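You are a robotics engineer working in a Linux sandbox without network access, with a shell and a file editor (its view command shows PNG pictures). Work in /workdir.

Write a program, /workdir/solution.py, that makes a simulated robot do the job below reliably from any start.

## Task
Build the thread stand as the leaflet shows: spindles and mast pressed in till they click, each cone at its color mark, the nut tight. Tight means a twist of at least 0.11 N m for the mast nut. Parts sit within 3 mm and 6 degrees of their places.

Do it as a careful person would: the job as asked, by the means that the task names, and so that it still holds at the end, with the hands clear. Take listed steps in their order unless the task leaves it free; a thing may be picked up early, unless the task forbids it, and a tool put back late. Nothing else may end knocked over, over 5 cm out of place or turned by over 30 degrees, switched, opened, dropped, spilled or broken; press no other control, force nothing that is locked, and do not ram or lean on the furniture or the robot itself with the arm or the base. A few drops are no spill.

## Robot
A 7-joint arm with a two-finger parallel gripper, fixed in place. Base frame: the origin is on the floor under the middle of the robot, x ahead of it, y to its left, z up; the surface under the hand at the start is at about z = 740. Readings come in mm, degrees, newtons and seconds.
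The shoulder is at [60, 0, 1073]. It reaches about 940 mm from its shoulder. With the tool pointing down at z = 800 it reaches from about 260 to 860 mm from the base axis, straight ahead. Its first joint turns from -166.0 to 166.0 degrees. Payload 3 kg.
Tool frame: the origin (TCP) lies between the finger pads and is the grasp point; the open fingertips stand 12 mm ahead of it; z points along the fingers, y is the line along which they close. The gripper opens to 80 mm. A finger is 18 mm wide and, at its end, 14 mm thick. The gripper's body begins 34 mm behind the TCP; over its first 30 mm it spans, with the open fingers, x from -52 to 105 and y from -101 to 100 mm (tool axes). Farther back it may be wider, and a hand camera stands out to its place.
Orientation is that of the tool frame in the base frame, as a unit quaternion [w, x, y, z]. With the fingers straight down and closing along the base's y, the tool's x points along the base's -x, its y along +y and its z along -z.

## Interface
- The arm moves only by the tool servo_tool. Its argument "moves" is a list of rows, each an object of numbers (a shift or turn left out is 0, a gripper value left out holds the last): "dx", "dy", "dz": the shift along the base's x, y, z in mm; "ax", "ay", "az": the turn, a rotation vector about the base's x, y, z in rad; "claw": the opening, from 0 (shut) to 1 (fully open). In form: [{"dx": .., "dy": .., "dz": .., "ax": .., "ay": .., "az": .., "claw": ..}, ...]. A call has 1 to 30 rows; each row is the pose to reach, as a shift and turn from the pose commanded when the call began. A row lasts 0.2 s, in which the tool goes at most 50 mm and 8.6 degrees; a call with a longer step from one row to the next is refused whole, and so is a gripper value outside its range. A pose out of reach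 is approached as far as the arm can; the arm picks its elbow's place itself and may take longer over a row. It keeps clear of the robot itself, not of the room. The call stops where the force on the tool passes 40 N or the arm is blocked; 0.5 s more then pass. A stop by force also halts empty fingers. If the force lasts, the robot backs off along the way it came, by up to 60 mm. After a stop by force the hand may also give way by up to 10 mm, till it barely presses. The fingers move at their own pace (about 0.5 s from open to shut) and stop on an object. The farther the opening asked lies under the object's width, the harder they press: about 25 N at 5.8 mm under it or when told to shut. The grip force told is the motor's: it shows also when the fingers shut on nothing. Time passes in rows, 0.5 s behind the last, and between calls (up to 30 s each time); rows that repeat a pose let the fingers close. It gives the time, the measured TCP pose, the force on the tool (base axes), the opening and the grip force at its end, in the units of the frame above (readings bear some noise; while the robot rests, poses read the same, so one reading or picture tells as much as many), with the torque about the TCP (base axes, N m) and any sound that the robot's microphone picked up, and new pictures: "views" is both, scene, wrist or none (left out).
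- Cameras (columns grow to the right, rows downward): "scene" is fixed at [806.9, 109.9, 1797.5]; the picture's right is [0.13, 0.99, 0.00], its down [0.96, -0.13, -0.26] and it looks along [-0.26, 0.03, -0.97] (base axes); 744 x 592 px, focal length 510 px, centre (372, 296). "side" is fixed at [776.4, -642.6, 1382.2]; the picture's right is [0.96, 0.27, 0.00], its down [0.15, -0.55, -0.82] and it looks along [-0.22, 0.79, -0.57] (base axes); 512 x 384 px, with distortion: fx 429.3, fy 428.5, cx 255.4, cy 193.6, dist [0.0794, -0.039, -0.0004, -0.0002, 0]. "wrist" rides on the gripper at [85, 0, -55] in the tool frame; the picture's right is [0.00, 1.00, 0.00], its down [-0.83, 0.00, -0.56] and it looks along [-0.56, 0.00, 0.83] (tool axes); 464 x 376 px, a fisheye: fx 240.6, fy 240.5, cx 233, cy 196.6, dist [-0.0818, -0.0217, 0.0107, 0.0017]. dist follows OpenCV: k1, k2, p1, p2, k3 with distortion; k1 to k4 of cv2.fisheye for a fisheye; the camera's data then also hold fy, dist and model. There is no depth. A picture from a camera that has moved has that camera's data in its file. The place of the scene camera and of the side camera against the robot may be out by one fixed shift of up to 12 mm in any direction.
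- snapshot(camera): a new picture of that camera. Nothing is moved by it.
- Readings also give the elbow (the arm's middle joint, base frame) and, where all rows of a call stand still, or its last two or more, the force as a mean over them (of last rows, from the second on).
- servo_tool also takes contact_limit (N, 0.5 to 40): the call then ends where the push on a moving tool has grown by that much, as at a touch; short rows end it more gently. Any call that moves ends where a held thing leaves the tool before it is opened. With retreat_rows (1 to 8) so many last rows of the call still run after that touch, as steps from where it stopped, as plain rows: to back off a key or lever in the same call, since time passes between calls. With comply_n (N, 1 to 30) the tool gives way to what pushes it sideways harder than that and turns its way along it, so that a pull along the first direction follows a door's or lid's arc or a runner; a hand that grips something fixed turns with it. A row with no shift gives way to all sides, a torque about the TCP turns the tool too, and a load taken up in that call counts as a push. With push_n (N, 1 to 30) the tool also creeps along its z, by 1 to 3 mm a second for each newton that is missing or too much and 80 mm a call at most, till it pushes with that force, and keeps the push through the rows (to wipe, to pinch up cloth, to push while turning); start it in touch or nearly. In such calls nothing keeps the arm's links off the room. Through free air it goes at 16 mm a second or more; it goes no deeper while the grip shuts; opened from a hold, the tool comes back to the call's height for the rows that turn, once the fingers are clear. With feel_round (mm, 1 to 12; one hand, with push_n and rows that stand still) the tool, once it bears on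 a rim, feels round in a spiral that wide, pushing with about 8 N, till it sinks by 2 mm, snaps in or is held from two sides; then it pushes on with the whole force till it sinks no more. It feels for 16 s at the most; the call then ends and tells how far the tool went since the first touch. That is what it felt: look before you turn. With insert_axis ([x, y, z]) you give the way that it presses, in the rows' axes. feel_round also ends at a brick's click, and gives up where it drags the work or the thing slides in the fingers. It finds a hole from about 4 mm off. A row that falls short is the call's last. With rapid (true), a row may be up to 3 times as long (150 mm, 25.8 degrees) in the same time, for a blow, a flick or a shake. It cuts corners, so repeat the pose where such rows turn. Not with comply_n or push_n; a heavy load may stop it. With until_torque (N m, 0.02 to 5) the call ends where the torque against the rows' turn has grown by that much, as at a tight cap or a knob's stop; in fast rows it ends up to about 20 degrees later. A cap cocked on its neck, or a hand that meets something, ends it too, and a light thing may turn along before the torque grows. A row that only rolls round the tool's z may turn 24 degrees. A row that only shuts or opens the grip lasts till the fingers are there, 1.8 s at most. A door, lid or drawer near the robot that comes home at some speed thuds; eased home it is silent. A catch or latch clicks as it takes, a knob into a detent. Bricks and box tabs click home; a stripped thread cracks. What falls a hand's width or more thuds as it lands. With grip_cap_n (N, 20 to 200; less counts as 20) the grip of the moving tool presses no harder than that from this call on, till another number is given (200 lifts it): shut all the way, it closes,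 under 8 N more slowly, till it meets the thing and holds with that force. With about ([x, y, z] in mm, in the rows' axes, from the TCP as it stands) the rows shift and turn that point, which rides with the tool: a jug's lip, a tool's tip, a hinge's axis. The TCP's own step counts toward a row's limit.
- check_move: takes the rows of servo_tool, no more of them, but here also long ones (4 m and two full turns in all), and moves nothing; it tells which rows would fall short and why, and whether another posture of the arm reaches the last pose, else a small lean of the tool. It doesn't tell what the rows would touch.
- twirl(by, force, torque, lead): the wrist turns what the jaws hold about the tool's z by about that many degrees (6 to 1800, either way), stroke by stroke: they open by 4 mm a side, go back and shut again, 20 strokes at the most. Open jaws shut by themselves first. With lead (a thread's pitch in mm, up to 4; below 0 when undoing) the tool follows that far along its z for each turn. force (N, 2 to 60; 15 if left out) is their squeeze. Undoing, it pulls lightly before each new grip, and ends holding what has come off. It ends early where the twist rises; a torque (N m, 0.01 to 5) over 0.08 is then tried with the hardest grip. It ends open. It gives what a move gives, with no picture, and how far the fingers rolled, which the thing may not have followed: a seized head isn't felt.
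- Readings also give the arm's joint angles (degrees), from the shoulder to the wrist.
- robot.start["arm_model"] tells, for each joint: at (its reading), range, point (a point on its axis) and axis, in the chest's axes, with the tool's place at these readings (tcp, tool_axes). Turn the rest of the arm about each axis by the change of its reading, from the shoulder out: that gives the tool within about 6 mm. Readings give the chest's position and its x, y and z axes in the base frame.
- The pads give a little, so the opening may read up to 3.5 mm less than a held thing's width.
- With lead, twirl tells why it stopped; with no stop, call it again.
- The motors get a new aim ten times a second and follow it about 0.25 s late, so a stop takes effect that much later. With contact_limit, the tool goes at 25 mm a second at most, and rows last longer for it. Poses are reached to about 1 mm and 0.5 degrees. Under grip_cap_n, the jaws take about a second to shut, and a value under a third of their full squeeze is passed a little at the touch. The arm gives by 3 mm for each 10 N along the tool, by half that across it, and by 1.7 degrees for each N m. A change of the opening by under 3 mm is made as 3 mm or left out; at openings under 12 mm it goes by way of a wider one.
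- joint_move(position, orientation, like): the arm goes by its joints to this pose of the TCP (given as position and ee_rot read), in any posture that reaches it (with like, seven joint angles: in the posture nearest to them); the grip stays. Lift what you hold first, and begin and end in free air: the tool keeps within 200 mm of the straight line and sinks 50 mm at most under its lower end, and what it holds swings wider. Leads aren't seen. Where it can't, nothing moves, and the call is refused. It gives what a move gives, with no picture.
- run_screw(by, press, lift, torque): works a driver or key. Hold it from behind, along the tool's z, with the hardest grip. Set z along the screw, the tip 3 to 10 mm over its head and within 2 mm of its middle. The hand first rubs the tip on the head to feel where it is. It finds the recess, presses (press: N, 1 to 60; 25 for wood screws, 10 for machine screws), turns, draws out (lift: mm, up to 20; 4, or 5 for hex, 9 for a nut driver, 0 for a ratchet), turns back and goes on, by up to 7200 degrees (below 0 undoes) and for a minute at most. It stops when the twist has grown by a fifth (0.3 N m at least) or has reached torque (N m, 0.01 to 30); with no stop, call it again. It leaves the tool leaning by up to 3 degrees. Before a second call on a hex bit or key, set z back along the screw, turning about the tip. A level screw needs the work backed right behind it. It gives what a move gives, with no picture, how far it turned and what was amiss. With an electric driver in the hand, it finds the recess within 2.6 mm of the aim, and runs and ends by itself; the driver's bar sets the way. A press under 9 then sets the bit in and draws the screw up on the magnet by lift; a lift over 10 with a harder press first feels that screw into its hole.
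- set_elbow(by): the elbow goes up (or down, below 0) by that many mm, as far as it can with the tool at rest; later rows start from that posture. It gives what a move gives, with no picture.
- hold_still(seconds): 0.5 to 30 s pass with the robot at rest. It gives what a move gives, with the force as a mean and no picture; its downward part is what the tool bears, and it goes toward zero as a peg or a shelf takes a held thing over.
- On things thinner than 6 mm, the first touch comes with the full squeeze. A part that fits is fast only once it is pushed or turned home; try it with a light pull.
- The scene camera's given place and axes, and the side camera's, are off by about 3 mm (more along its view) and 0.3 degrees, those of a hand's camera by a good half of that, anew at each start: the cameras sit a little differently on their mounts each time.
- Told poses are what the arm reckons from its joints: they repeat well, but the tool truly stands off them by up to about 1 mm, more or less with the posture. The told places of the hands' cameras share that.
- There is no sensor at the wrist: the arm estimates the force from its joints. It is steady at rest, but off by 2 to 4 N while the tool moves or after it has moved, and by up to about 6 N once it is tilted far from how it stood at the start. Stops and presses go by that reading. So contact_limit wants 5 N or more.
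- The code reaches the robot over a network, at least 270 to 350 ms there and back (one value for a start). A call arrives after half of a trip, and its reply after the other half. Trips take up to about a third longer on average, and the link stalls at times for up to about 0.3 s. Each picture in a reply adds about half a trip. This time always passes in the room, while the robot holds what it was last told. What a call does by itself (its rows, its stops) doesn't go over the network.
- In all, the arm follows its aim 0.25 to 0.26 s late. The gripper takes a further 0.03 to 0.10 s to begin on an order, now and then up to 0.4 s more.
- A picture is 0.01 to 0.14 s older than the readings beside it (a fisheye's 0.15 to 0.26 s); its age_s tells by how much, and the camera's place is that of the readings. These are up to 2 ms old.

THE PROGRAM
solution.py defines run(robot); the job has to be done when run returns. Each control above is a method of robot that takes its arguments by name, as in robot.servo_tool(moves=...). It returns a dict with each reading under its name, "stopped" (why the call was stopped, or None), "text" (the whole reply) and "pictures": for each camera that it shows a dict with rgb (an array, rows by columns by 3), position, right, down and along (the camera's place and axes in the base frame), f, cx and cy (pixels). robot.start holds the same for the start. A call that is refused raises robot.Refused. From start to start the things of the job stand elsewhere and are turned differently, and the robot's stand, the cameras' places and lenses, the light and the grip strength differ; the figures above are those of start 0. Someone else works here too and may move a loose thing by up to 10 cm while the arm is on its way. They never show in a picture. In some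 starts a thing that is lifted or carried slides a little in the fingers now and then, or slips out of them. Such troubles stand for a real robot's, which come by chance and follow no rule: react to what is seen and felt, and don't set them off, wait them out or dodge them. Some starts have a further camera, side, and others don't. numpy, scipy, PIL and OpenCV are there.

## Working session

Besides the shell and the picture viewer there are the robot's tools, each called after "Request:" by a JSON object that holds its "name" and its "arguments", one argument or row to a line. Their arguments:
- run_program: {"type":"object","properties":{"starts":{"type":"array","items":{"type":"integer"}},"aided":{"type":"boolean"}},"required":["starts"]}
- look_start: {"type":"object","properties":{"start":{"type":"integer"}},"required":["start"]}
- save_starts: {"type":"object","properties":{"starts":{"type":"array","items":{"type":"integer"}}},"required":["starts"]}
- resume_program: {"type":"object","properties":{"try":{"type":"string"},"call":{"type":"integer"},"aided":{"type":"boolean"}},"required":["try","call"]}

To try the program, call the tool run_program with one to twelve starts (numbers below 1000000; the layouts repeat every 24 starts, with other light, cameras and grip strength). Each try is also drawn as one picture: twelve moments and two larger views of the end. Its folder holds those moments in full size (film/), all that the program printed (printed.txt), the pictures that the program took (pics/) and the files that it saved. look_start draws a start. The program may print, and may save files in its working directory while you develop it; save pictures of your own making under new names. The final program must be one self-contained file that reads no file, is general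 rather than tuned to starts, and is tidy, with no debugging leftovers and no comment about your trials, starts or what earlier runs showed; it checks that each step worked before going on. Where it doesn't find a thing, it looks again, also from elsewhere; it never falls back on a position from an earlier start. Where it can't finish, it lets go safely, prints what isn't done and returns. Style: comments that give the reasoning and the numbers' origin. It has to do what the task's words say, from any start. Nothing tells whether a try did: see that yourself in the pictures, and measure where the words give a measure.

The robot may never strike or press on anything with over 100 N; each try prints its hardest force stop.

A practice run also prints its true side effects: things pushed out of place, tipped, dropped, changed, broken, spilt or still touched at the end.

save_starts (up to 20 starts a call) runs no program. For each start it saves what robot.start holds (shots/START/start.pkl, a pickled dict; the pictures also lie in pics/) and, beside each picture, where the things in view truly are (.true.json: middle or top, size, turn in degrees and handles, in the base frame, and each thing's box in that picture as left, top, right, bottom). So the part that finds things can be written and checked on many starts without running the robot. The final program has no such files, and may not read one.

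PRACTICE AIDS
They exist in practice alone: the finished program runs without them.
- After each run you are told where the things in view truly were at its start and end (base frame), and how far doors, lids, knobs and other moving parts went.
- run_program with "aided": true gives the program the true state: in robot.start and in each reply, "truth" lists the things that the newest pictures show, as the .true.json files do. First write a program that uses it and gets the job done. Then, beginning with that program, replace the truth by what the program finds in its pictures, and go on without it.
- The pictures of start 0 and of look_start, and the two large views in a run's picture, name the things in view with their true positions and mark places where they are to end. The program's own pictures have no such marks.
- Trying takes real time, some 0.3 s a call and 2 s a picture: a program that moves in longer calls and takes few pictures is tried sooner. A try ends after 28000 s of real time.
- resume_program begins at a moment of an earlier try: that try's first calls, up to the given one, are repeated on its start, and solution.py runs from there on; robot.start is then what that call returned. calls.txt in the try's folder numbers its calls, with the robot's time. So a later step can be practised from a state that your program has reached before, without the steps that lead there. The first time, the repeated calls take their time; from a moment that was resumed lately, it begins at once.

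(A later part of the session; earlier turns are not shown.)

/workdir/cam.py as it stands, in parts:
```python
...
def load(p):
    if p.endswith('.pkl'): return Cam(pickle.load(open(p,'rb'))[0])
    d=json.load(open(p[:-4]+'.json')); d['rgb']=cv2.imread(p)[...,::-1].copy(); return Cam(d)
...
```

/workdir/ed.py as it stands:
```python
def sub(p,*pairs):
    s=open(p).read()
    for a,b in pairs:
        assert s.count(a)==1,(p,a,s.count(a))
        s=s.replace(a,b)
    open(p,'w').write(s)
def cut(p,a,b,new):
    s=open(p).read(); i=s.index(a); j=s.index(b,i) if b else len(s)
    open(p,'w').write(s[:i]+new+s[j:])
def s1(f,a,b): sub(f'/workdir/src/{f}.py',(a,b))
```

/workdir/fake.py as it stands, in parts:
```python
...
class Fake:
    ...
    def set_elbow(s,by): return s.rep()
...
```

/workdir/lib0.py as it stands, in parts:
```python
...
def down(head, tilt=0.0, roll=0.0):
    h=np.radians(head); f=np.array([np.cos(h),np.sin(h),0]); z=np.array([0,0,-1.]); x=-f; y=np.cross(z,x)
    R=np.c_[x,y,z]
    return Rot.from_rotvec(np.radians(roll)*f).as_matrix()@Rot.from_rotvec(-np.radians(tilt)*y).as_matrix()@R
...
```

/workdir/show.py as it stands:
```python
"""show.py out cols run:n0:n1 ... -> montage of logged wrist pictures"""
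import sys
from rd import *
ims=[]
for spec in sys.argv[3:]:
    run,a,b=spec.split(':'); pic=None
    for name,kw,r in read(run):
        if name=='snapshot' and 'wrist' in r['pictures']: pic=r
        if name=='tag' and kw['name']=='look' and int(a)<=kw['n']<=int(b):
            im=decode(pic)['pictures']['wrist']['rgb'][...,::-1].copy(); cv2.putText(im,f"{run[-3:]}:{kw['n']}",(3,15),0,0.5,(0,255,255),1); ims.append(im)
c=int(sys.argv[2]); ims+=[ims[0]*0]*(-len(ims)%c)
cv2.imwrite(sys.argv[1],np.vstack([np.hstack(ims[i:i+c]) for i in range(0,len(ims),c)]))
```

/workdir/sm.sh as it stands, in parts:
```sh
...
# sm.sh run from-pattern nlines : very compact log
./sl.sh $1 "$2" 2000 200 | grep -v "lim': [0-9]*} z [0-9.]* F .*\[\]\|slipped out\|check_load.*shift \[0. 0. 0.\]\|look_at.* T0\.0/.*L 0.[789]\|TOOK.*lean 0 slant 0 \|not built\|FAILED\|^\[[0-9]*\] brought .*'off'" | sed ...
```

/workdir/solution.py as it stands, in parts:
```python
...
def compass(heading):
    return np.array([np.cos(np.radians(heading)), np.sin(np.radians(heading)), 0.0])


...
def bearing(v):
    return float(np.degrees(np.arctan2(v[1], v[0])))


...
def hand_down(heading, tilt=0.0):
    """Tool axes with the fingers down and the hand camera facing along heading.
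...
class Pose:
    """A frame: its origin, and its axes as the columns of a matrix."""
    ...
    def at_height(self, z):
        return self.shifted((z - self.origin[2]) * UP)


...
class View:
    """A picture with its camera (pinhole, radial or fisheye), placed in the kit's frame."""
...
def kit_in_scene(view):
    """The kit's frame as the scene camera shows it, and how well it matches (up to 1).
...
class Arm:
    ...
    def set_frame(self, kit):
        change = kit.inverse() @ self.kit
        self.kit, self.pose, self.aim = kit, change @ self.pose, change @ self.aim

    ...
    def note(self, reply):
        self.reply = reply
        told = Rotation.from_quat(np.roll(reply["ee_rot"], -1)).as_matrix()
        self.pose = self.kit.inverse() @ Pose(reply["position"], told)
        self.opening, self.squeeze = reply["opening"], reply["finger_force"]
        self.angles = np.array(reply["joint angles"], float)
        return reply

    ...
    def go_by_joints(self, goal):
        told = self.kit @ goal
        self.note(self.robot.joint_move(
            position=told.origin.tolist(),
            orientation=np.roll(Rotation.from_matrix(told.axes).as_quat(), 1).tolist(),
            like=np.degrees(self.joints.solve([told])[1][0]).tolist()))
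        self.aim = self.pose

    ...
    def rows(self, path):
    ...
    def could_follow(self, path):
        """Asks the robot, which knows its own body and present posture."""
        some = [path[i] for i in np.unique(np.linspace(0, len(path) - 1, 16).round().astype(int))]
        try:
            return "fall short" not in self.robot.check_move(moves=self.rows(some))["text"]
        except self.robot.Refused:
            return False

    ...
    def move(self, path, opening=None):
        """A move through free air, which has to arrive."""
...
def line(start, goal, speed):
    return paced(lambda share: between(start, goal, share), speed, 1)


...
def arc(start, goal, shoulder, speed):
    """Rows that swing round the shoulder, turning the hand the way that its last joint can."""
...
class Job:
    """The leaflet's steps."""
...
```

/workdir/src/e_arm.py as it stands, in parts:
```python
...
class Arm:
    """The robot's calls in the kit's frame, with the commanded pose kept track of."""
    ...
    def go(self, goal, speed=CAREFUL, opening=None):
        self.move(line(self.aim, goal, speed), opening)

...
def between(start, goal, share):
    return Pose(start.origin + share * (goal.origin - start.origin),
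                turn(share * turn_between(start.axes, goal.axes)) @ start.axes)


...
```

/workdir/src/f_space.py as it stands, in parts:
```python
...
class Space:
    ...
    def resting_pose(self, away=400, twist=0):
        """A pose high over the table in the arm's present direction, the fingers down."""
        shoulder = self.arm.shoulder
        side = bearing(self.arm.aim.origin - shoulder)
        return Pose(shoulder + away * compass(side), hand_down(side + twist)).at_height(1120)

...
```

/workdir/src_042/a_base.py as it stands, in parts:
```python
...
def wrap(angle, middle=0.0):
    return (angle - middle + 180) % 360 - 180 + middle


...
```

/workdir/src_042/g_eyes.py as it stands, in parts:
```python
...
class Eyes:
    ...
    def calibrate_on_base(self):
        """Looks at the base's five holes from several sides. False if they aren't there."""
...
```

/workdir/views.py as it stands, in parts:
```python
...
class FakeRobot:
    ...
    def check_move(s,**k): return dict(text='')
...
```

```bash
cd /workdir && cat > tail_probe.py <<'E'

def run(robot):
    job = Job(robot); arm, space = job.arm, job.space
    kit, q = kit_in_scene(View(robot.start["pictures"]["scene"])); arm.set_frame(kit)
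    sh = arm.shoulder; now = bearing(arm.aim.origin - sh); print('now', round(now), 'kit', round(bearing(-sh)))
    def rest(side, away, z, twist=0): return Pose(sh + away * compass(side), hand_down(side + twist)).at_height(z)
    def probe():
        for z in (1000, 1120, 1220):
            print(z, [(side, away, ''.join('yn'[not arm.could_follow(p)] for p in (arc(arm.aim, rest(side, away, z), sh, 45), line(arm.aim, rest(side, away, z), 45)))) for side in (100, 70) for away in (330, 450, 600)])
    probe()
    for side in (105, 90, 75, 60, 45):
        for away in (400, 500):
            try:
                arm.go_by_joints(rest(side, away, 1120)); print('joint ok', side, away, arm.angles, arm.reply['stopped'], arm.reply['time']); return
            except robot.Refused as e: print('refused', side, away)
E
cat src/*.py tail_probe.py > solution.py
```

```text
(no output)
```

Request:
{"name": "run_program", "arguments": {
  "starts": [198],
  "aided": true
}}

```text
start 198: the program ran to its end; ended at 19 s after 46 calls; force stops 0; side effects: none; picture: runs/050_start198/film.png
truly, at the start (base frame, mm): foam pad middle [22.0, 529.0, 753.0], turned 124.0 degrees; cone holder middle [94.0, 470.0, 763.0], turned 125.0 degrees; yellow thread cone middle [674.0, 542.0, 802.0], turned 28.0 degrees; foam pad middle [-14.0, 628.0, 753.0], turned -129.0 degrees; cone holder middle [160.0, 436.0, 754.0], turned 14.0 degrees; green thread cone middle [515.0, 717.0, 802.0], turned 0.0 degrees; foam pad middle [-131.0, 651.0, 753.0], turned -75.0 degrees; cone holder middle [383.0, 499.0, 768.0], turned -72.0 degrees; red thread cone middle [515.0, 612.0, 802.0], turned 0.0 degrees; foam pad middle [67.0, 618.0, 753.0], turned 95.0 degrees;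 cone holder middle [451.0, 551.0, 768.0], turned 12.0 degrees; blue thread cone middle [647.0, 654.0, 802.0], turned 165.0 degrees; thread guide bar middle [280.0, 772.0, 765.0], turned 0.0 degrees; spindle middle [-105.0, 762.0, 794.0], turned 0.0 degrees; spindle middle [-65.0, 762.0, 794.0], turned 0.0 degrees; spindle middle [-25.0, 762.0, 794.0], turned 0.0 degrees
truly, at the end (base frame, mm): foam pad middle [22.0, 529.0, 753.0], turned 124.0 degrees; cone holder middle [94.0, 470.0, 763.0], turned 125.0 degrees; yellow thread cone middle [674.0, 542.0, 802.0], turned 28.0 degrees; foam pad middle [-14.0, 628.0, 753.0], turned -129.0 degrees; cone holder middle [160.0, 436.0, 754.0], turned 14.0 degrees; green thread cone middle [515.0, 717.0, 802.0], turned 0.0 degrees; foam pad middle [-131.0, 651.0, 753.0], turned -75.0 degrees; cone holder middle [383.0, 499.0, 768.0], turned -72.0 degrees; red thread cone middle [515.0, 612.0, 802.0], turned 0.0 degrees; foam pad middle [67.0, 618.0, 753.0], turned 95.0 degrees; cone holder middle [451.0, 551.0, 768.0], turned 12.0 degrees; blue thread cone middle [647.0, 654.0, 802.0], turned 165.0 degrees; thread guide bar middle [280.0, 772.0, 765.0], turned 0.0 degrees; spindle middle [-105.0, 762.0, 794.0], turned 0.0 degrees; spindle middle [-65.0, 762.0, 794.0], turned 0.0 degrees; spindle middle [-25.0, 762.0, 794.0], turned 0.0 degrees
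now 116 kit 74
1000 [(100, 330, 'nn'), (100, 450, 'nn'), (100, 600, 'nn'), (70, 330, 'nn'), (70, 450, 'nn'), (70, 600, 'nn')]
1120 [(100, 330, 'nn'), (100, 450, 'nn'), (100, 600, 'nn'), (70, 330, 'nn'), (70, 450, 'nn'), (70, 600, 'nn')]
1220 [(100, 330, 'nn'), (100, 450, 'nn'), (100, 600, 'nn'), (70, 330, 'nn'), (70, 450, 'nn'), (70, 600, 'nn')]
refused 105 400
refused 105 500
refused 90 400
refused 90 500
refused 75 400
refused 75 500
refused 60 400
refused 60 500
refused 45 400
refused 45 500
```

```bash
cd /workdir && cat > tail_probe.py <<'E'

def run(robot):
    job = Job(robot); arm, space = job.arm, job.space
    kit, q = kit_in_scene(View(robot.start["pictures"]["scene"])); arm.set_frame(kit)
    sh = arm.shoulder; now = bearing(arm.aim.origin - sh); print('now', round(now), 'kit', round(bearing(-sh)))
    def rest(side, away, z, twist=0): return Pose(sh + away * compass(side), hand_down(side + twist)).at_height(z)
    def probe():
        print([(side, away, 'yn'[not arm.could_follow(arc(arm.aim, rest(side, away, 1120), sh, 45))]) for side in (116, 100, 70) for away in (400, 600)])
    def joints(like):
        for side in (90, 60):
            g = arm.kit @ rest(side, 450, 1120)
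            try:
                if like: arm.go_by_joints(rest(side, 450, 1120))
                else: arm.note(robot.joint_move(position=g.origin.tolist(), orientation=np.roll(Rotation.from_matrix(g.axes).as_quat(), 1).tolist())); arm.aim = arm.pose
                print('joint ok', like, side, arm.angles, arm.reply['stopped'], arm.reply['time']); return True
            except robot.Refused as e: print('refused', like, side)
    if robot.start['position'][0] > -167:
        for _ in range(2):
            r = arm.note(robot.set_elbow(by=200)); print(r['joint angles'], r['elbow'], r['position'], r['time'], r['stopped'], r['text'][-200:])
            probe()
        joints(True)
    else:
        joints(False); probe(); joints(True)
E
cat src/*.py tail_probe.py > solution.py
```

```text
(no output)
```

Request:
{"name": "run_program", "arguments": {
  "starts": [198,558],
  "aided": true
}}

```text
start 198: the program ran to its end; ended at 9 s after 16 calls; force stops 0; side effects: none; picture: runs/051_start198/film.png
truly, at the start (base frame, mm): foam pad middle [22.0, 529.0, 753.0], turned 124.0 degrees; cone holder middle [94.0, 470.0, 763.0], turned 125.0 degrees; yellow thread cone middle [674.0, 542.0, 802.0], turned 28.0 degrees; foam pad middle [-14.0, 628.0, 753.0], turned -129.0 degrees; cone holder middle [160.0, 436.0, 754.0], turned 14.0 degrees; green thread cone middle [515.0, 717.0, 802.0], turned 0.0 degrees; foam pad middle [-131.0, 651.0, 753.0], turned -75.0 degrees; cone holder middle [383.0, 499.0, 768.0], turned -72.0 degrees; red thread cone middle [515.0, 612.0, 802.0], turned 0.0 degrees; foam pad middle [67.0, 618.0, 753.0], turned 95.0 degrees; cone holder middle [451.0, 551.0, 768.0], turned 12.0 degrees; blue thread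 cone middle [647.0, 654.0, 802.0], turned 165.0 degrees; thread guide bar middle [280.0, 772.0, 765.0], turned 0.0 degrees; spindle middle [-105.0, 762.0, 794.0], turned 0.0 degrees; spindle middle [-65.0, 762.0, 794.0], turned 0.0 degrees; spindle middle [-25.0, 762.0, 794.0], turned 0.0 degrees
truly, at the end (base frame, mm): foam pad middle [22.0, 529.0, 753.0], turned 124.0 degrees; cone holder middle [94.0, 470.0, 763.0], turned 125.0 degrees; yellow thread cone middle [674.0, 542.0, 802.0], turned 28.0 degrees; foam pad middle [-14.0, 628.0, 753.0], turned -129.0 degrees; cone holder middle [160.0, 436.0, 754.0], turned 14.0 degrees; green thread cone middle [515.0, 717.0, 802.0], turned 0.0 degrees; foam pad middle [-131.0, 651.0, 753.0], turned -75.0 degrees; cone holder middle [383.0, 499.0, 768.0], turned -72.0 degrees; red thread cone middle [515.0, 612.0, 802.0], turned 0.0 degrees; foam pad middle [67.0, 618.0, 753.0], turned 95.0 degrees; cone holder middle [451.0, 551.0, 768.0], turned 12.0 degrees; blue thread cone middle [647.0, 654.0, 802.0], turned 165.0 degrees; thread guide bar middle [280.0, 772.0, 765.0], turned 0.0 degrees; spindle middle [-105.0, 762.0, 794.0], turned 0.0 degrees; spindle middle [-65.0, 762.0, 794.0], turned 0.0 degrees; spindle middle [-25.0, 762.0, 794.0], turned 0.0 degrees
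now 116 kit 74
[19.2, -62.6, 70.0, 118.1, 56.6, 93.0, 75.2] [-218.0, -15.1, 1243.8] [-165.5, 456.1, 1101.5] 1.3 None .6, 93.0, 75.2]
elbow: [-218.0, -15.1, 1243.8]
out of reach, approached as far as the arm can: row 1
chest position: [-0.1, 0.0, 1072.9]
chest axes: [[1.0, 0.0, 0.0], [0.0, 1.0, 0.0], [0.0, 0.0, 1.0]]
[(116, 400, 'y'), (116, 600, 'y'), (100, 400, 'n'), (100, 600, 'n'), (70, 400, 'n'), (70, 600, 'n')]
[19.2, -62.6, 69.9, 118.1, 56.6, 93.0, 75.2] [-218.0, -15.0, 1243.0] [-165.6, 456.1, 1101.6] 5.1 None .6, 93.0, 75.2]
elbow: [-218.0, -15.0, 1243.0]
out of reach, approached as far as the arm can: row 1
chest position: [-0.1, 0.0, 1072.9]
chest axes: [[1.0, 0.0, 0.0], [0.0, 1.0, 0.0], [0.0, 0.0, 1.0]]
[(116, 400, 'y'), (116, 600, 'y'), (100, 400, 'n'), (100, 600, 'n'), (70, 400, 'n'), (70, 600, 'n')]
refused True 90
refused True 60

start 558: the program ran to its end; ended at 3 s after 10 calls; force stops 0; side effects: none; picture: runs/051_start558/film.png
truly, at the start (base frame, mm): foam pad middle [22.0, 529.0, 753.0], turned 124.0 degrees; cone holder middle [94.0, 470.0, 763.0], turned 125.0 degrees; yellow thread cone middle [674.0, 542.0, 802.0], turned 28.0 degrees; foam pad middle [-14.0, 628.0, 753.0], turned -129.0 degrees; cone holder middle [160.0, 436.0, 754.0], turned 14.0 degrees; green thread cone middle [515.0, 717.0, 802.0], turned 0.0 degrees; foam pad middle [-131.0, 651.0, 753.0], turned -75.0 degrees; cone holder middle [383.0, 499.0, 768.0], turned -72.0 degrees; red thread cone middle [515.0, 612.0, 802.0], turned 0.0 degrees; foam pad middle [67.0, 618.0, 753.0], turned 95.0 degrees; cone holder middle [451.0, 551.0, 768.0], turned 12.0 degrees; blue thread cone middle [647.0, 654.0, 802.0], turned 165.0 degrees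; thread guide bar middle [280.0, 772.0, 765.0], turned 0.0 degrees; spindle middle [-105.0, 762.0, 794.0], turned 0.0 degrees; spindle middle [-65.0, 762.0, 794.0], turned 0.0 degrees; spindle middle [-25.0, 762.0, 794.0], turned 0.0 degrees
truly, at the end (base frame, mm): foam pad middle [22.0, 529.0, 753.0], turned 124.0 degrees; cone holder middle [94.0, 470.0, 763.0], turned 125.0 degrees; yellow thread cone middle [674.0, 542.0, 802.0], turned 28.0 degrees; foam pad middle [-14.0, 628.0, 753.0], turned -129.0 degrees; cone holder middle [160.0, 436.0, 754.0], turned 14.0 degrees; green thread cone middle [515.0, 717.0, 802.0], turned 0.0 degrees; foam pad middle [-131.0, 651.0, 753.0], turned -75.0 degrees; cone holder middle [383.0, 499.0, 768.0], turned -72.0 degrees; red thread cone middle [515.0, 612.0, 802.0], turned 0.0 degrees; foam pad middle [67.0, 618.0, 753.0], turned 95.0 degrees; cone holder middle [451.0, 551.0, 768.0], turned 12.0 degrees; blue thread cone middle [647.0, 654.0, 802.0], turned 165.0 degrees; thread guide bar middle [280.0, 772.0, 765.0], turned 0.0 degrees; spindle middle [-105.0, 762.0, 794.0], turned 0.0 degrees; spindle middle [-65.0, 762.0, 794.0], turned 0.0 degrees; spindle middle [-25.0, 762.0, 794.0], turned 0.0 degrees
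now 117 kit 74
refused False 90
refused False 60
[(116, 400, 'y'), (116, 600, 'y'), (100, 400, 'n'), (100, 600, 'n'), (70, 400, 'n'), (70, 600, 'n')]
refused True 90
refused True 60
```

```bash
cd /workdir && python3 - <<'E'
import cv2,numpy as np
a=cv2.imread('shots/198/pics/000_scene.png'); b=cv2.imread('shots/198/pics/000_side.png')
b=cv2.resize(b,(int(b.shape[1]*a.shape[0]/b.shape[0]),a.shape[0]))
cv2.imwrite('v/a.png',np.hstack([a,b]))
E
```

```text
(no output)
```

View /workdir/v/a.png

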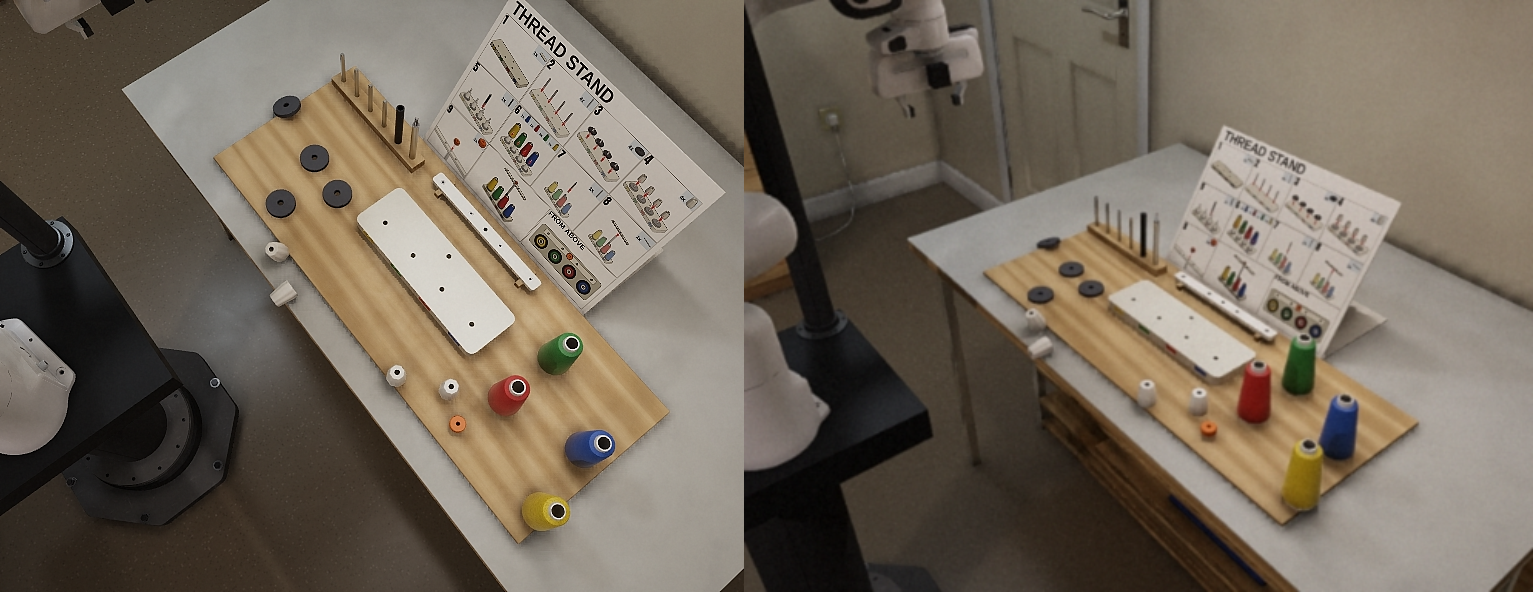

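```bash
cd /workdir && python3 - <<'E'
import pickle,numpy as np
s=pickle.load(open('shots/198/start.pkl','rb'))
p=s['pictures']['scene']; print(p['position'],s['pictures']['side']['position'])
d=np.array(p['along'])+(47-p['cx'])/p['f']*np.array(p['right'])+(243-p['cy'])/p['f']*np.array(p['down'])
o=np.array(p['position']); print(o+d*(742-o[2])/d[2])
E
cat > tail_probe.py <<'E'

def run(robot):
    job = Job(robot); arm, space = job.arm, job.space
    sh = arm.shoulder; now = bearing(arm.aim.origin - sh)
    def rest(side, away, z, twist=60): return Pose(sh + away * compass(side), hand_down(side + twist)).at_height(z)
    def ask(path): return robot.check_move(moves=arm.rows(path))['text'].split('(')[-1][:60]
    for away in (330, 450):
        for z in (1250, 1400, 1500, 1600):
            print('over', away, z, ask([rest(now, away, 1120), rest(now, away, z), *[rest(s, away, z) for s in (100, 85, 70, 50)]]))
    for away in (330, 400, 500):
        for z in (1120, 1300):
            print('round', away, z, ask([rest(now, away, z), *[rest(s, away, z) for s in range(140, 401, 20)]]))
E
cat src/*.py tail_probe.py > solution.py
```

```text
[ 518.5  343.8 1794.2] [1107.1 -109.5 1642.1]
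[-176.01812824  169.08575522  742.        ]
```

Request:
{"name": "run_program", "arguments": {
  "starts": [198],
  "aided": true
}}

```text
start 198: the program ran to its end; ended at 6 s after 14 calls; force stops 0; side effects: none; picture: runs/052_start198/film.png
truly, at the start (base frame, mm): foam pad middle [22.0, 529.0, 753.0], turned 124.0 degrees; cone holder middle [94.0, 470.0, 763.0], turned 125.0 degrees; yellow thread cone middle [674.0, 542.0, 802.0], turned 28.0 degrees; foam pad middle [-14.0, 628.0, 753.0], turned -129.0 degrees; cone holder middle [160.0, 436.0, 754.0], turned 14.0 degrees; green thread cone middle [515.0, 717.0, 802.0], turned 0.0 degrees; foam pad middle [-131.0, 651.0, 753.0], turned -75.0 degrees; cone holder middle [383.0, 499.0, 768.0], turned -72.0 degrees; red thread cone middle [515.0, 612.0, 802.0], turned 0.0 degrees; foam pad middle [67.0, 618.0, 753.0], turned 95.0 degrees; cone holder middle [451.0, 551.0, 768.0], turned 12.0 degrees; blue thread cone middle [647.0, 654.0, 802.0], turned 165.0 degrees; thread guide bar middle [280.0, 772.0, 765.0], turned 0.0 degrees; spindle middle [-105.0, 762.0, 794.0], turned 0.0 degrees; spindle middle [-65.0, 762.0, 794.0], turned 0.0 degrees; spindle middle [-25.0, 762.0, 794.0], turned 0.0 degrees
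truly, at the end (base frame, mm): foam pad middle [22.0, 529.0, 753.0], turned 124.0 degrees; cone holder middle [94.0, 470.0, 763.0], turned 125.0 degrees; yellow thread cone middle [674.0, 542.0, 802.0], turned 28.0 degrees; foam pad middle [-14.0, 628.0, 753.0], turned -129.0 degrees; cone holder middle [160.0, 436.0, 754.0], turned 14.0 degrees; green thread cone middle [515.0, 717.0, 802.0], turned 0.0 degrees; foam pad middle [-131.0, 651.0, 753.0], turned -75.0 degrees; cone holder middle [383.0, 499.0, 768.0], turned -72.0 degrees; red thread cone middle [515.0, 612.0, 802.0], turned 0.0 degrees; foam pad middle [67.0, 618.0, 753.0], turned 95.0 degrees; cone holder middle [451.0, 551.0, 768.0], turned 12.0 degrees; blue thread cone middle [647.0, 654.0, 802.0], turned 165.0 degrees; thread guide bar middle [280.0, 772.0, 765.0], turned 0.0 degrees; spindle middle [-105.0, 762.0, 794.0], turned 0.0 degrees; spindle middle [-65.0, 762.0, 794.0], turned 0.0 degrees; spindle middle [-25.0, 762.0, 794.0], turned 0.0 degrees
over 330 1250 row 1: the arm would meet the robot's body; short by 31.0 mm
over 330 1400 row 1: the arm would meet the robot's body; short by 31.0 mm
over 330 1500 row 1: the arm would meet the robot's body; short by 31.0 mm
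over 330 1600 row 1: the arm would meet the robot's body; short by 31.0 mm
over 450 1250 row 3: the arm would meet the robot's body; short by 127.0 m
over 450 1400 row 2: the arm would meet the robot's body; short by 152.0 m
over 450 1500 row 2: the arm would meet the robot's body; short by 261.0 m
over 450 1600 row 2: the arm would meet the robot's body; short by 360.0 m
round 330 1120 row 1: the arm would meet the robot's body; short by 31.0 mm
round 330 1300 row 1: the arm would meet the robot's body; short by 89.0 mm
round 400 1120 row 2: the arm would meet the robot's body; short by 127.0 m
round 400 1300 row 1: the arm would meet the robot's body; short by 57.0 mm
round 500 1120 1 is at the shoulder); short by 160.0 mm and 18.0 degrees; a
round 500 1300 1 is at the shoulder); short by 63.0 mm and 120.0 degrees; a
```

```bash
cd /workdir && cat > tail_probe.py <<'E'

def run(robot):
    job = Job(robot); arm, space = job.arm, job.space
    sh = arm.shoulder; now = bearing(arm.aim.origin - sh)
    def rest(side, away, z, twist=60): return Pose(sh + away * compass(side), hand_down(side + twist)).at_height(z)
    def ask(path):
        t = robot.check_move(moves=arm.rows(path))['text']
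        return 'OK' if 'fall short' not in t else t[t.index('(') + 1:][:52].replace("the arm would meet the robot's", '')
    if robot.start['position'][0] > -167:
        for away in (80, 130, 170):
            for z in (1250, 1350, 1450):
                print(away, z, [ask([rest(now, 500, 1120), rest(140, 500, 1120), rest(165, 500, 1120, 30), rest(190, 500, 1120, tw), rest(190, 350, z, tw), rest(190, away, z, tw), *[rest(s, away, z, tw) for s in (170, 150, 130, 110, 90, 70)], rest(70, 350, z, tw), rest(70, 450, 1120, tw)]) for tw in (0, 180)])
    else:
        for g in (rest(now, 500, 1120), rest(190, 500, 1120, 0)):
            arm.move(arc(arm.aim, g, sh, 45)); print(arm.angles)
        for away, z in ((450, 1120), (350, 1250), (300, 1400), (200, 1450)):
            arm.move(arc(arm.aim, rest(190, away, z, 0), sh, 45)); print(arm.angles)
            try:
                arm.go_by_joints(rest(70, away, z, 0)); print('joint ok', away, z, arm.angles, arm.reply['stopped'], arm.reply['time']); return
            except robot.Refused as e: print('refused', away, z)
E
cat src/*.py tail_probe.py > solution.py
```

```text
(no output)
```

Request:
{"name": "run_program", "arguments": {
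  "starts": [198,558],
  "aided": true
}}

```text
start 198: the program ran to its end; ended at 8 s after 18 calls; force stops 0; side effects: none; picture: runs/053_start198/film.png
truly, at the start (base frame, mm): foam pad middle [22.0, 529.0, 753.0], turned 124.0 degrees; cone holder middle [94.0, 470.0, 763.0], turned 125.0 degrees; yellow thread cone middle [674.0, 542.0, 802.0], turned 28.0 degrees; foam pad middle [-14.0, 628.0, 753.0], turned -129.0 degrees; cone holder middle [160.0, 436.0, 754.0], turned 14.0 degrees; green thread cone middle [515.0, 717.0, 802.0], turned 0.0 degrees; foam pad middle [-131.0, 651.0, 753.0], turned -75.0 degrees; cone holder middle [383.0, 499.0, 768.0], turned -72.0 degrees; red thread cone middle [515.0, 612.0, 802.0], turned 0.0 degrees; foam pad middle [67.0, 618.0, 753.0], turned 95.0 degrees; cone holder middle [451.0, 551.0, 768.0], turned 12.0 degrees; blue thread cone middle [647.0, 654.0, 802.0], turned 165.0 degrees; thread guide bar middle [280.0, 772.0, 765.0], turned 0.0 degrees; spindle middle [-105.0, 762.0, 794.0], turned 0.0 degrees; spindle middle [-65.0, 762.0, 794.0], turned 0.0 degrees; spindle middle [-25.0, 762.0, 794.0], turned 0.0 degrees
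truly, at the end (base frame, mm): foam pad middle [22.0, 529.0, 753.0], turned 124.0 degrees; cone holder middle [94.0, 470.0, 763.0], turned 125.0 degrees; yellow thread cone middle [674.0, 542.0, 802.0], turned 28.0 degrees; foam pad middle [-14.0, 628.0, 753.0], turned -129.0 degrees; cone holder middle [160.0, 436.0, 754.0], turned 14.0 degrees; green thread cone middle [515.0, 717.0, 802.0], turned 0.0 degrees; foam pad middle [-131.0, 651.0, 753.0], turned -75.0 degrees; cone holder middle [383.0, 499.0, 768.0], turned -72.0 degrees; red thread cone middle [515.0, 612.0, 802.0], turned 0.0 degrees; foam pad middle [67.0, 618.0, 753.0], turned 95.0 degrees; cone holder middle [451.0, 551.0, 768.0], turned 12.0 degrees; blue thread cone middle [647.0, 654.0, 802.0], turned 165.0 degrees; thread guide bar middle [280.0, 772.0, 765.0], turned 0.0 degrees; spindle middle [-105.0, 762.0, 794.0], turned 0.0 degrees; spindle middle [-65.0, 762.0, 794.0], turned 0.0 degrees; spindle middle [-25.0, 762.0, 794.0], turned 0.0 degrees
80 1250 ['OK', 'row 4: joint 2, 7 at its end (1 is at the shoulder);']
80 1350 ['OK', 'row 4: joint 2, 7 at its end (1 is at the shoulder);']
80 1450 ['OK', 'row 4: joint 2, 7 at its end (1 is at the shoulder);']
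130 1250 ['OK', 'row 4: joint 2, 7 at its end (1 is at the shoulder);']
130 1350 ['OK', 'row 4: joint 2, 7 at its end (1 is at the shoulder);']
130 1450 ['OK', 'row 4: joint 2, 7 at its end (1 is at the shoulder);']
170 1250 ['row 8:  body; short by', 'row 4: joint 2, 7 at its end (1 is at the shoulder);']
170 1350 ['row 8:  body; short by', 'row 4: joint 2, 7 at its end (1 is at the shoulder);']
170 1450 ['row 7:  body; short by', 'row 4: joint 2, 7 at its end (1 is at the shoulder);']

start 558: the program ran to its end; ended at 16 s after 4 calls; force stops 0; side effects: none; picture: runs/053_start558/film.png
truly, at the start (base frame, mm): foam pad middle [22.0, 529.0, 753.0], turned 124.0 degrees; cone holder middle [94.0, 470.0, 763.0], turned 125.0 degrees; yellow thread cone middle [674.0, 542.0, 802.0], turned 28.0 degrees; foam pad middle [-14.0, 628.0, 753.0], turned -129.0 degrees; cone holder middle [160.0, 436.0, 754.0], turned 14.0 degrees; green thread cone middle [515.0, 717.0, 802.0], turned 0.0 degrees; foam pad middle [-131.0, 651.0, 753.0], turned -75.0 degrees; cone holder middle [383.0, 499.0, 768.0], turned -72.0 degrees; red thread cone middle [515.0, 612.0, 802.0], turned 0.0 degrees; foam pad middle [67.0, 618.0, 753.0], turned 95.0 degrees; cone holder middle [451.0, 551.0, 768.0], turned 12.0 degrees; blue thread cone middle [647.0, 654.0, 802.0], turned 165.0 degrees; thread guide bar middle [280.0, 772.0, 765.0], turned 0.0 degrees; spindle middle [-105.0, 762.0, 794.0], turned 0.0 degrees; spindle middle [-65.0, 762.0, 794.0], turned 0.0 degrees; spindle middle [-25.0, 762.0, 794.0], turned 0.0 degrees
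truly, at the end (base frame, mm): foam pad middle [22.0, 529.0, 753.0], turned 124.0 degrees; cone holder middle [94.0, 470.0, 763.0], turned 125.0 degrees; yellow thread cone middle [674.0, 542.0, 802.0], turned 28.0 degrees; foam pad middle [-14.0, 628.0, 753.0], turned -129.0 degrees; cone holder middle [160.0, 436.0, 754.0], turned 14.0 degrees; green thread cone middle [515.0, 717.0, 802.0], turned 0.0 degrees; foam pad middle [-131.0, 651.0, 753.0], turned -75.0 degrees; cone holder middle [383.0, 499.0, 768.0], turned -72.0 degrees; red thread cone middle [515.0, 612.0, 802.0], turned 0.0 degrees; foam pad middle [67.0, 618.0, 753.0], turned 95.0 degrees; cone holder middle [451.0, 551.0, 768.0], turned 12.0 degrees; blue thread cone middle [647.0, 654.0, 802.0], turned 165.0 degrees; thread guide bar middle [280.0, 772.0, 765.0], turned 0.0 degrees; spindle middle [-105.0, 762.0, 794.0], turned 0.0 degrees; spindle middle [-65.0, 762.0, 794.0], turned 0.0 degrees; spindle middle [-25.0, 762.0, 794.0], turned 0.0 degrees
[  20.5  -62.3   67.4  117.8   55.2   94.8 -101.1]
[ 84.4 -81.3  61.2 116.4  68.3 110.8 -48.4]
[ 89.9 -83.9  57.8 124.9  65.3 111.8 -51.7]
joint ok 450 1120 [ 67.3 -19.    2.4 131.6   0.8  67.5  -0.7] None 15.5
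```

```bash
cd /workdir && python3 - <<'E'
from ed import *
s1('f_space','''    def resting_pose(self, away=400, twist=0):
        """A pose high over the table in the arm's present direction, the fingers down."""
        shoulder = self.arm.shoulder
        side = bearing(self.arm.aim.origin - shoulder)
        return Pose(shoulder + away * compass(side), hand_down(side + twist)).at_height(1120)
''','''    def resting_pose(self, away=400, twist=0, aside=0):
        """A pose high over the table, the fingers down, at an angle from the arm's direction."""
        shoulder = self.arm.shoulder
        side = bearing(self.arm.aim.origin - shoulder) + aside
        return Pose(shoulder + away * compass(side), hand_down(side + twist)).at_height(1120)

    def clear_pole(self):
        """Frees an arm that can't swing to the kit because the robot's own pole is in between.

        The hand backs away round the shoulder till a move of the joints finds a way past.
        """
        arm = self.arm
        to_kit = wrap(bearing(-arm.shoulder) - bearing(arm.aim.origin - arm.shoulder))
        goal = self.resting_pose(450, aside=to_kit)
        if arm.could_follow(arc(arm.aim, goal, arm.shoulder, Arm.FAST)):
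            return
        for steps_left in (4, 3, 2, 1, 0):
            with suppress(arm.robot.Refused):
                arm.go_by_joints(goal)
                return
            back = arc(arm.aim, self.resting_pose(500, aside=-25 * np.sign(to_kit)),
                       arm.shoulder, Arm.CAREFUL)
            if not (steps_left and arm.could_follow(back)):
                return
            arm.move(back)
''')
s1('g_eyes','''                arm.set_frame(kit)
                if self.calibrate_on_base():
''','''                arm.set_frame(kit)
                self.space.clear_pole()
                if self.calibrate_on_base():
''')
s1('g_eyes','''                side = bearing(arm.aim.origin - arm.shoulder) + aside
                arm.go(arm.aim.at_height(1120), Arm.FAST)
                goal = Pose(arm.shoulder + 420 * compass(side), hand_down(side)).at_height(1120)
''','''                goal = self.space.resting_pose(420, aside=aside)
                arm.go(arm.aim.at_height(goal.origin[2]), Arm.FAST)
''')
E
sed -n 152,215p runs/049_start591/log.txt | cut -c1-230
```

```text
[380 t615] look_at lower mast [-224.9  -10.3  808.8] T0.2/-9 L 0.93 was [ 0.2 -0.1  0. ] 
[384 t618] look_again lower mast [-225.1  -10.3  808.3] T0.1/12 L 0.79 was [ 0.2 -0.   0.5] 
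[388 t624]     servo_tool {'contact_limit': 7} z 855.2 F [-0.5  2.4  0.9] op 31.5 []
[390 t627] TOOK lower mast head 180 lean 0 slant 0 op 14.0 36.6 load [ 0.5  0.  -0.1]
[393 t634] check_load lower mast L 0.19 -> 0.48 shift [0.6 0.1 4.9] foot [-31.    1.   -0.2] turn [ -0.4 -17.5  -0.8] 
[396 t638] check_load lower mast L 0.45 -> 0.57 shift [-4.   0.2 13.6] foot [-4.7 -0.5 13.4] turn [ 0.1 -0.4  1.1] 
[399 t640] check_load lower mast L 0.56 -> 0.56 shift [ 0. -0. -0.] foot [ 0. -0. -0.] turn [ 0. -0. -0.] 
[400 t643] brought lower mast ('head 150 lean 18', 'goal z', np.float64(878.4), 'short', 0, 'off', array([0.2, 0.3]))
[401 t644]     servo_tool {'contact_limit': 7} z 898.2 F [-0.7  0.  -0.2] op 12.0 ['stopped in row 3: touch']
[402 t664]     servo_tool {'push_n': 12, 'feel_round': 4} z 818.4 F [0.5 2.  2.6] op 12.0 ['the tool went since the first touch: [5.9, 2.8, -72.5]']
[403 t665]     servo_tool {'contact_limit': 28} z 808.7 F [3.  3.5 4.7] op 12.0 []
[404 t667]     servo_tool {'contact_limit': 34} z 806.4 F [-2.6  4.1 27.4] op 12.0 []
[407 t672] fit FAILED Lost it has not clicked yet and needs a new hold from above
[417 t687] noted lower mast [' [ 38.4 -90.  777.8] T90.0/151 ']
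[423 t728] look_at lower mast [ 38.5 -90.  777.8] T90.0/151 L 0.75 was [-0.1  0.  -0. ] 
[423 t728] SEARCH lower mast [ 38.5 -90.  777.8] T90.0/151
[431 t750] look_at lower mast [ 38.5 -89.9 777.8] T90.0/151 L 0.76 was [-0.  -0.1  0. ] 
[435 t758] look_again lower mast [ 39.1 -90.3 777.9] T89.9/151 L 0.65 was [-0.6  0.4 -0.1] 
[439 t766]     servo_tool {'contact_limit': 7} z 786.7 F [0.1 0.  1.6] op 32.0 []
[440 t768]     servo_tool {'contact_limit': 5} z 782.6 F [-0.3  0.   3.8] op 32.0 []
[444 t774] check_load lower mast L 0.49 -> 0.81 shift [-5.3 -0.1  1.1] foot [-5.  -1.6  2.5] turn [0.  0.7 0.9] 
[444 t774] TOOK lower mast head -27 lean 24 slant -74 op 13.0 36.6 load [-4.8 -0.1  7.8]
[447 t780] check_load lower mast L 0.79 -> 0.83 shift [0.3 0.1 0.6] foot [-0.6 -0.1 -2.8] turn [-0.1 -1.9  0.1] 
[448 t782] brought lower mast ('head 37 lean 76', 'goal z', np.float64(866.4), 'short', 0, 'off', array([-0.2, -0.5]))
[449 t784]     servo_tool {'contact_limit': 7} z 876.4 F [ 1.5 -1.6  3.1] op 13.0 ['stopped in row 5: touch']
[450 t786]     servo_tool {'contact_limit': 7} z 876.4 F [ 1.6 -1.7  2.9] op 13.0 ['stopped in row 3: touch']
[452 t789] fit FAILED Lost it has not clicked yet and needs a new hold from above
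[462 t805] noted lower mast [' [  0.  -81.2 813.6] T0.1/-180 ']
[465 t810] look_at lower mast [ -0.2 -81.3 813.5] T0.0/116 L 0.92 was [0.2 0.1 0.1] 
[465 t810] SEARCH lower mast [ -0.2 -81.3 813.5] T0.0/116
[470 t814] look_at lower mast [ -0.2 -81.4 813.4] T0.0/93 L 0.91 was [0.  0.  0.1] 
[474 t817] look_again lower mast [ -0.1 -81.2 813.4] T0.0/-163 L 0.8 was [-0.1 -0.2 -0. ] 
[478 t823]     servo_tool {'contact_limit': 7} z 860.4 F [0.6 0.5 1.1] op 32.0 []
[480 t826] TOOK lower mast head 90 lean 0 slant 0 op 13.8 36.6 load [-0.2  0.   0.1]
[483 t828] check_load lower mast L 0.75 -> 0.75 shift [-0.  0.  0.] foot [-0.  0.  0.] turn [0. 0. 0.] 
[484 t831] brought lower mast ('head 90 lean 0', 'goal z', np.float64(860.1), 'short', 0, 'off', array([-0.2, -0.5]))
[485 t834]     servo_tool {'contact_limit': 7} z 860.5 F [0.2 1.7 1.6] op 13.8 ['stopped in row 8: touch']
[486 t836]     servo_tool {'contact_limit': 28} z 859.3 F [-1.2  1.4  0.6] op 13.8 ['heard: snap', 'stopped in row 5: touch']
[488 t839] BUILT lower mast 

[493 t845] look_at yellow cone [ 385.8 -207.2  802.4] T0.0/90 L 0.92 was [ 0.  -0.5 -0.4] 
[497 t848] look_again yellow cone [ 385.8 -207.3  802.4] T0.0/94 L 0.87 was [ 0.   0.1 -0. ] 
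[501 t854]     servo_tool {'contact_limit': 7} z 836.5 F [-0.1  1.3  2.3] op 60.8 []
[503 t858] TOOK yellow cone head 60 lean 0 slant 0 op 41.5 35.7 load [-0.1  0.   0.4]
[506 t865] check_load yellow cone L 0.84 -> 0.84 shift [ 0.  0. -0.] foot [ 0.  0. -0.] turn [-0. -0. -0.] 
[507 t867] brought yellow cone ('head 105 lean 0', 'goal z', np.float64(867.4), 'short', 0, 'off', array([0.3, 0.5]))
[508 t872]     servo_tool {'contact_limit': 6} z 868.3 F [0.5 1.3 0.5] op 41.5 []
[511 t875] at_seat yellow cone 0.0 L 0.89 
[511 t875] BUILT yellow cone 

[516 t881] look_at green cone [234.7 -54.7 802.6] T0.0/103 L 0.92 was [ 0.5  0.  -0.6] 
[520 t885] look_again green cone [234.7 -54.9 802.7] T0.0/88 L 0.87 was [-0.   0.2 -0.1] 
[524 t891]     servo_tool {'contact_limit': 7} z 836.9 F [0.3 1.9 1.1] op 60.5 []
[526 t894] TOOK green cone head 75 lean 0 slant 0 op 40.0 35.5 load [-0.  -0.   0.3]
[529 t901] check_load green cone L 0.67 -> 0.81 shift [-0.4  0.5  1.6] foot [0.9 1.  1.6] turn [-0.3  0.9 -0. ] 
[530 t903] brought green cone ('head 45 lean 1', 'goal z', np.float64(868.9), 'short', 0, 'off', array([ 0. , -0.2]))
[531 t907]     servo_tool {'contact_limit': 6} z 869.5 F [0.  1.2 0.8] op 40.0 []
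[534 t911] at_seat green cone 1.0 L 0.84 
[534 t911] BUILT green cone 

[539 t916] look_at red cone [ 234.9 -159.7  802.4] T0.0/52 L 0.94 was [ 0.5 -0.1 -0.4] 
[543 t920] look_again red cone [ 234.7 -159.6  802.5] T0.0/44 L 0.87 was [ 0.2 -0.1 -0.1] 
[547 t926]     servo_tool {'contact_limit': 7} z 836.5 F [-0.1  1.4  1.2] op 60.0 []
[549 t930] TOOK red cone head 30 lean 0 slant 0 op 40.8 36.0 load [ 0.2 -0.   0.1]
```

```bash
cd /workdir && grep -h "contact_limit': 34" runs/0[2-4]*/log.txt | sed 's/.*op [0-9.]* //' | cut -c1-90 | sed 's/row [0-9]*/row/' | sort | uniq -c | sort -rn | head; echo; grep -h "contact_limit': 28" runs/0[2-4]*/log.txt | sed 's/.*op [0-9.]* //' | cut -c1-90 | sed 's/row [0-9]*/row/' | sort | uniq -c | sort -rn | head; echo; grep -B1 "contact_limit': 34" runs/0[2-4]*/log.txt | sed 's/servo_tool//; s/log.txt//; s/runs.//' | cut -c1-150 | grep -v "^--" | tail -50
```

```text
      6 []
      4 ['heard: snap']
      2 ['heard: snap', 'stopped in row: the force on the tool passed its limit at 42 N (the rea
      1 ['stopped in row: the force on the tool passed its limit at 45 N (the readings are from 
      1 ['stopped in row: the force on the tool passed its limit at 44 N (the readings are from 
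      1 ['stopped in row: the force on the tool passed its limit at 43 N (the readings are from 

    210 ['heard: snap']
     81 ['heard: snap', 'stopped in row: touch']
     15 []
      1 ['stopped in row: the held thing left the tool']

020_start120/-[663 t1083]      {'contact_limit': 28} z 861.0 F [-4.2 -0.1 24.3] op 13.2 []
020_start120/:[664 t1085]      {'contact_limit': 34} z 850.0 F [-2.7  2.3 26. ] op 13.6 []
025_start150/-[395 t649]      {'contact_limit': 28} z 860.9 F [ 0.3 -3.  17.8] op 14.0 []
025_start150/:[396 t651]      {'contact_limit': 34} z 859.8 F [ -3.3 -11.6  34.9] op 14.0 ['heard: snap']
025_start151/-[487 t796]      {'contact_limit': 28} z 961.4 F [-0.9 -2.6 19.8] op 12.0 []
025_start151/:[488 t798]      {'contact_limit': 34} z 960.3 F [-1.7 -5.9  0.6] op 12.0 ['heard: snap', 'stopped in row 6: the force on the tool passed
036_start157/-[114 t1275]      {'contact_limit': 28} z 960.7 F [1.9 0.2 0.2] op 11.0 []
036_start157/:[115 t1277]      {'contact_limit': 34} z 950.3 F [ 0.2 -1.1 -1.2] op 11.0 []
036_start157/-[149 t1341]      {'contact_limit': 28} z 957.7 F [-1.3 -1.7 20.2] op 10.8 []
036_start157/:[150 t1343]      {'contact_limit': 34} z 947.4 F [-3.1 -2.5 19.7] op 10.8 []
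037_start157/-[252 t1572]      {'contact_limit': 28} z 960.3 F [-3.6 -3.  25.1] op 12.0 []
037_start157/:[253 t1574]      {'contact_limit': 34} z 959.8 F [-0.8 -1.4  3.9] op 12.0 ['stopped in row 5: the force on the tool passed its limit at 
038_start165/-[373 t555]      {'contact_limit': 28} z 861.1 F [-1.2 -1.8 20.2] op 14.0 []
038_start165/:[374 t556]      {'contact_limit': 34} z 849.4 F [-2.6 -9.6 23.1] op 14.0 ['heard: snap']
041_start180/-[432 t829]      {'contact_limit': 28} z 835.1 F [-0.8 -1.3 28.2] op 8.1 []
041_start180/:[433 t830]      {'contact_limit': 34} z 834.6 F [-0.5  1.5  2.4] op 8.1 ['stopped in row 4: the force on the tool passed its limit at 45
041_start181/-[348 t583]      {'contact_limit': 28} z 835.9 F [-5.8 -4.6 21.5] op 7.9 []
041_start181/:[349 t585]      {'contact_limit': 34} z 835.6 F [-4.1 -4.2  4.1] op 7.9 ['stopped in row 5: the force on the tool passed its limit at 44
041_start186/-[292 t490]      {'contact_limit': 28} z 834.4 F [-5.4  1.3 21.7] op 8.0 []
041_start186/:[293 t492]      {'contact_limit': 34} z 827.0 F [-5.8  1.9 26.2] op 8.0 []
041_start187/-[304 t553]      {'contact_limit': 28} z 831.7 F [-1.2 -9.  27.8] op 8.0 []
041_start187/:[305 t555]      {'contact_limit': 34} z 821.3 F [-6.5 -7.  29.2] op 8.0 []
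049_start189/-[376 t579]      {'contact_limit': 28} z 860.2 F [-0.8 -3.5 20.5] op 14.0 []
049_start189/:[377 t580]      {'contact_limit': 34} z 859.2 F [-2.  -5.2  3.2] op 14.0 ['heard: snap', 'stopped in row 5: the force on the tool passed
049_start189/-[495 t759]      {'contact_limit': 28} z 961.3 F [ 0.6 -1.9 20.8] op 12.0 []
049_start189/:[496 t761]      {'contact_limit': 34} z 960.5 F [-1.  -4.8 39.2] op 12.0 ['heard: snap']
049_start557/-[395 t622]      {'contact_limit': 28} z 859.6 F [-2.9 -1.2 20.2] op 14.0 []
049_start557/:[396 t624]      {'contact_limit': 34} z 852.7 F [-9.7 -2.  31.8] op 14.0 ['heard: snap']
049_start591/-[403 t665]      {'contact_limit': 28} z 808.7 F [3.  3.5 4.7] op 12.0 []
049_start591/:[404 t667]      {'contact_limit': 34} z 806.4 F [-2.6  4.1 27.4] op 12.0 []
```

```bash
cd /workdir && grep -n "^def hold_in" -A62 src/d_fit.py; python3 show.py v/a.png 3 049_start591:391:400 049_start591:404:412
```

```text
311:def hold_in(view, held, covers):
312-    """A held part as the hand camera shows it. It may have slid or swung between the pads."""
313-    tool, score = view.tool, likeness([view], held, covers)[0]
314-
315-    def slid(part):
316-        if part.kind is not PAD:
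317-            return slide([view], part, 14, covers, (part.axis,))
318-        # Both ways look much alike from the camera, but a pinched disc mostly rolls sideways.
319-        sideways, outward = (slide([view], part, 8, covers, (way,)) for way in tool.axes.T[::2])
320-        return outward if outward[1] > sideways[1] + 0.08 else sideways
321-
322-    tried = [(held, score + 0.08), slid(held)]
323-    if max(score, tried[1][1]) < SEEN + 0.05 and held.kind is not BAR:
324-        for angle in range(-60, 61, 6):
325-            swung, swung_score = slid(held.turned(angle * tool.axes[:, 1], tool.out(5 * UP)))
326-            tried.append((swung, swung_score - 0.05 - abs(angle) / 600))
327-    seen = max(tried, key=lambda pair: pair[1])[0]
328-    if held.kind is not PAD:    # pinched foam has no shape that is exact enough to fit
329-        spread = (0.7, 0.2, 1.0, 0.7, 2.5, 0.7 if held.kind is BAR else 2.5)
330-        seen = fit([view], seen, spread, covers, tool.axes, tool.origin)
331-    # The hold as reckoned is better than this one picture unless they clearly differ.
332-    differs = length(seen.point(0) - held.point(0)) > 2 or angle_between(seen.axis, held.axis) > 4
333-    return seen if differs and likeness([view], seen, covers)[0] > max(ROD_SEEN, score) else held
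334-
335-
336-def dragged(views, slab, covers):
337-    """The motion by which the base or the board has slid from its known place, or None."""
338-    before, guess = likeness(views, slab, covers)[0], slab
339-    if before < SURE:
340-        guess = max((slide(views, slab.turned(angle * UP, slab.middle), 26, covers)
341-                     for angle in np.arange(-4.5, 5, 1.5)), key=lambda pair: pair[1])[0]
342-    seen = fit(views, guess, (2, 2, 0.01, 0.01, 0.01, 1), covers)
343-    # A fit gains up to 0.05 on a slab that hasn't moved, and 0.15 for a slide of 3 mm.
344-    if likeness(views, seen, covers)[0] > max(before + 0.08, SEEN):
345-        return seen.pose @ slab.pose.inverse()
346-    return None
347-
348-
349-def bar_about(view, hole):
350-    """The bar with its middle hole here, turned the way in which the view shows two long edges."""
351-    headings = np.arange(-90, 90, 1.0)
352-    # Rows of points 2 mm outside and inside each of its sides.
353-    rows = np.array([[[x, y, 0] for x in range(-120, 121, 8)] for y in (-13, -9, 13, 9)])
354-    points = np.array([hole + rows @ turn(heading * UP).T for heading in headings])
355-    tone = np.log(view.colours(view.project(points)) + DARK) @ TONE
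356-    steps = np.linalg.norm(tone[:, ::2] - tone[:, 1::2], axis=-1)
357-    return Bar(hole - BAR.height / 2 * UP, headings[np.tanh(steps / 0.15).sum((1, 2)).argmax()])
358-
359-
360-def find_bar(views, area, covers):
361-    """The bar, found by the hole in its middle, as a list of one or none."""
362-    # Its top is at these heights on the table, the board, its rests and the base.
363-    tried = [(bar_about(view, hole), view)
364-             for view, z in product(views, (TABLE + 8, BOARD + 8, BOARD + 20, BASE + 8))
365-             for hole in dark_holes(view, area, z, 6.5)
366-             if not inside(LEAFLET_AREA, hole) and clearance(hole[None], covers, 9) > 5]
367-    tried.sort(key=lambda pair: -slide([pair[1]], pair[0], 1.5, covers)[1])
368-    best = ([], SEEN)
369-    for bar, view in tried[:4]:
370-        bar, score = settle(nearest_views(views, bar.middle) or [view], bar, covers)
371-        if score > best[1]:
372-            best = ([bar], score)
373-    return best[0]
```

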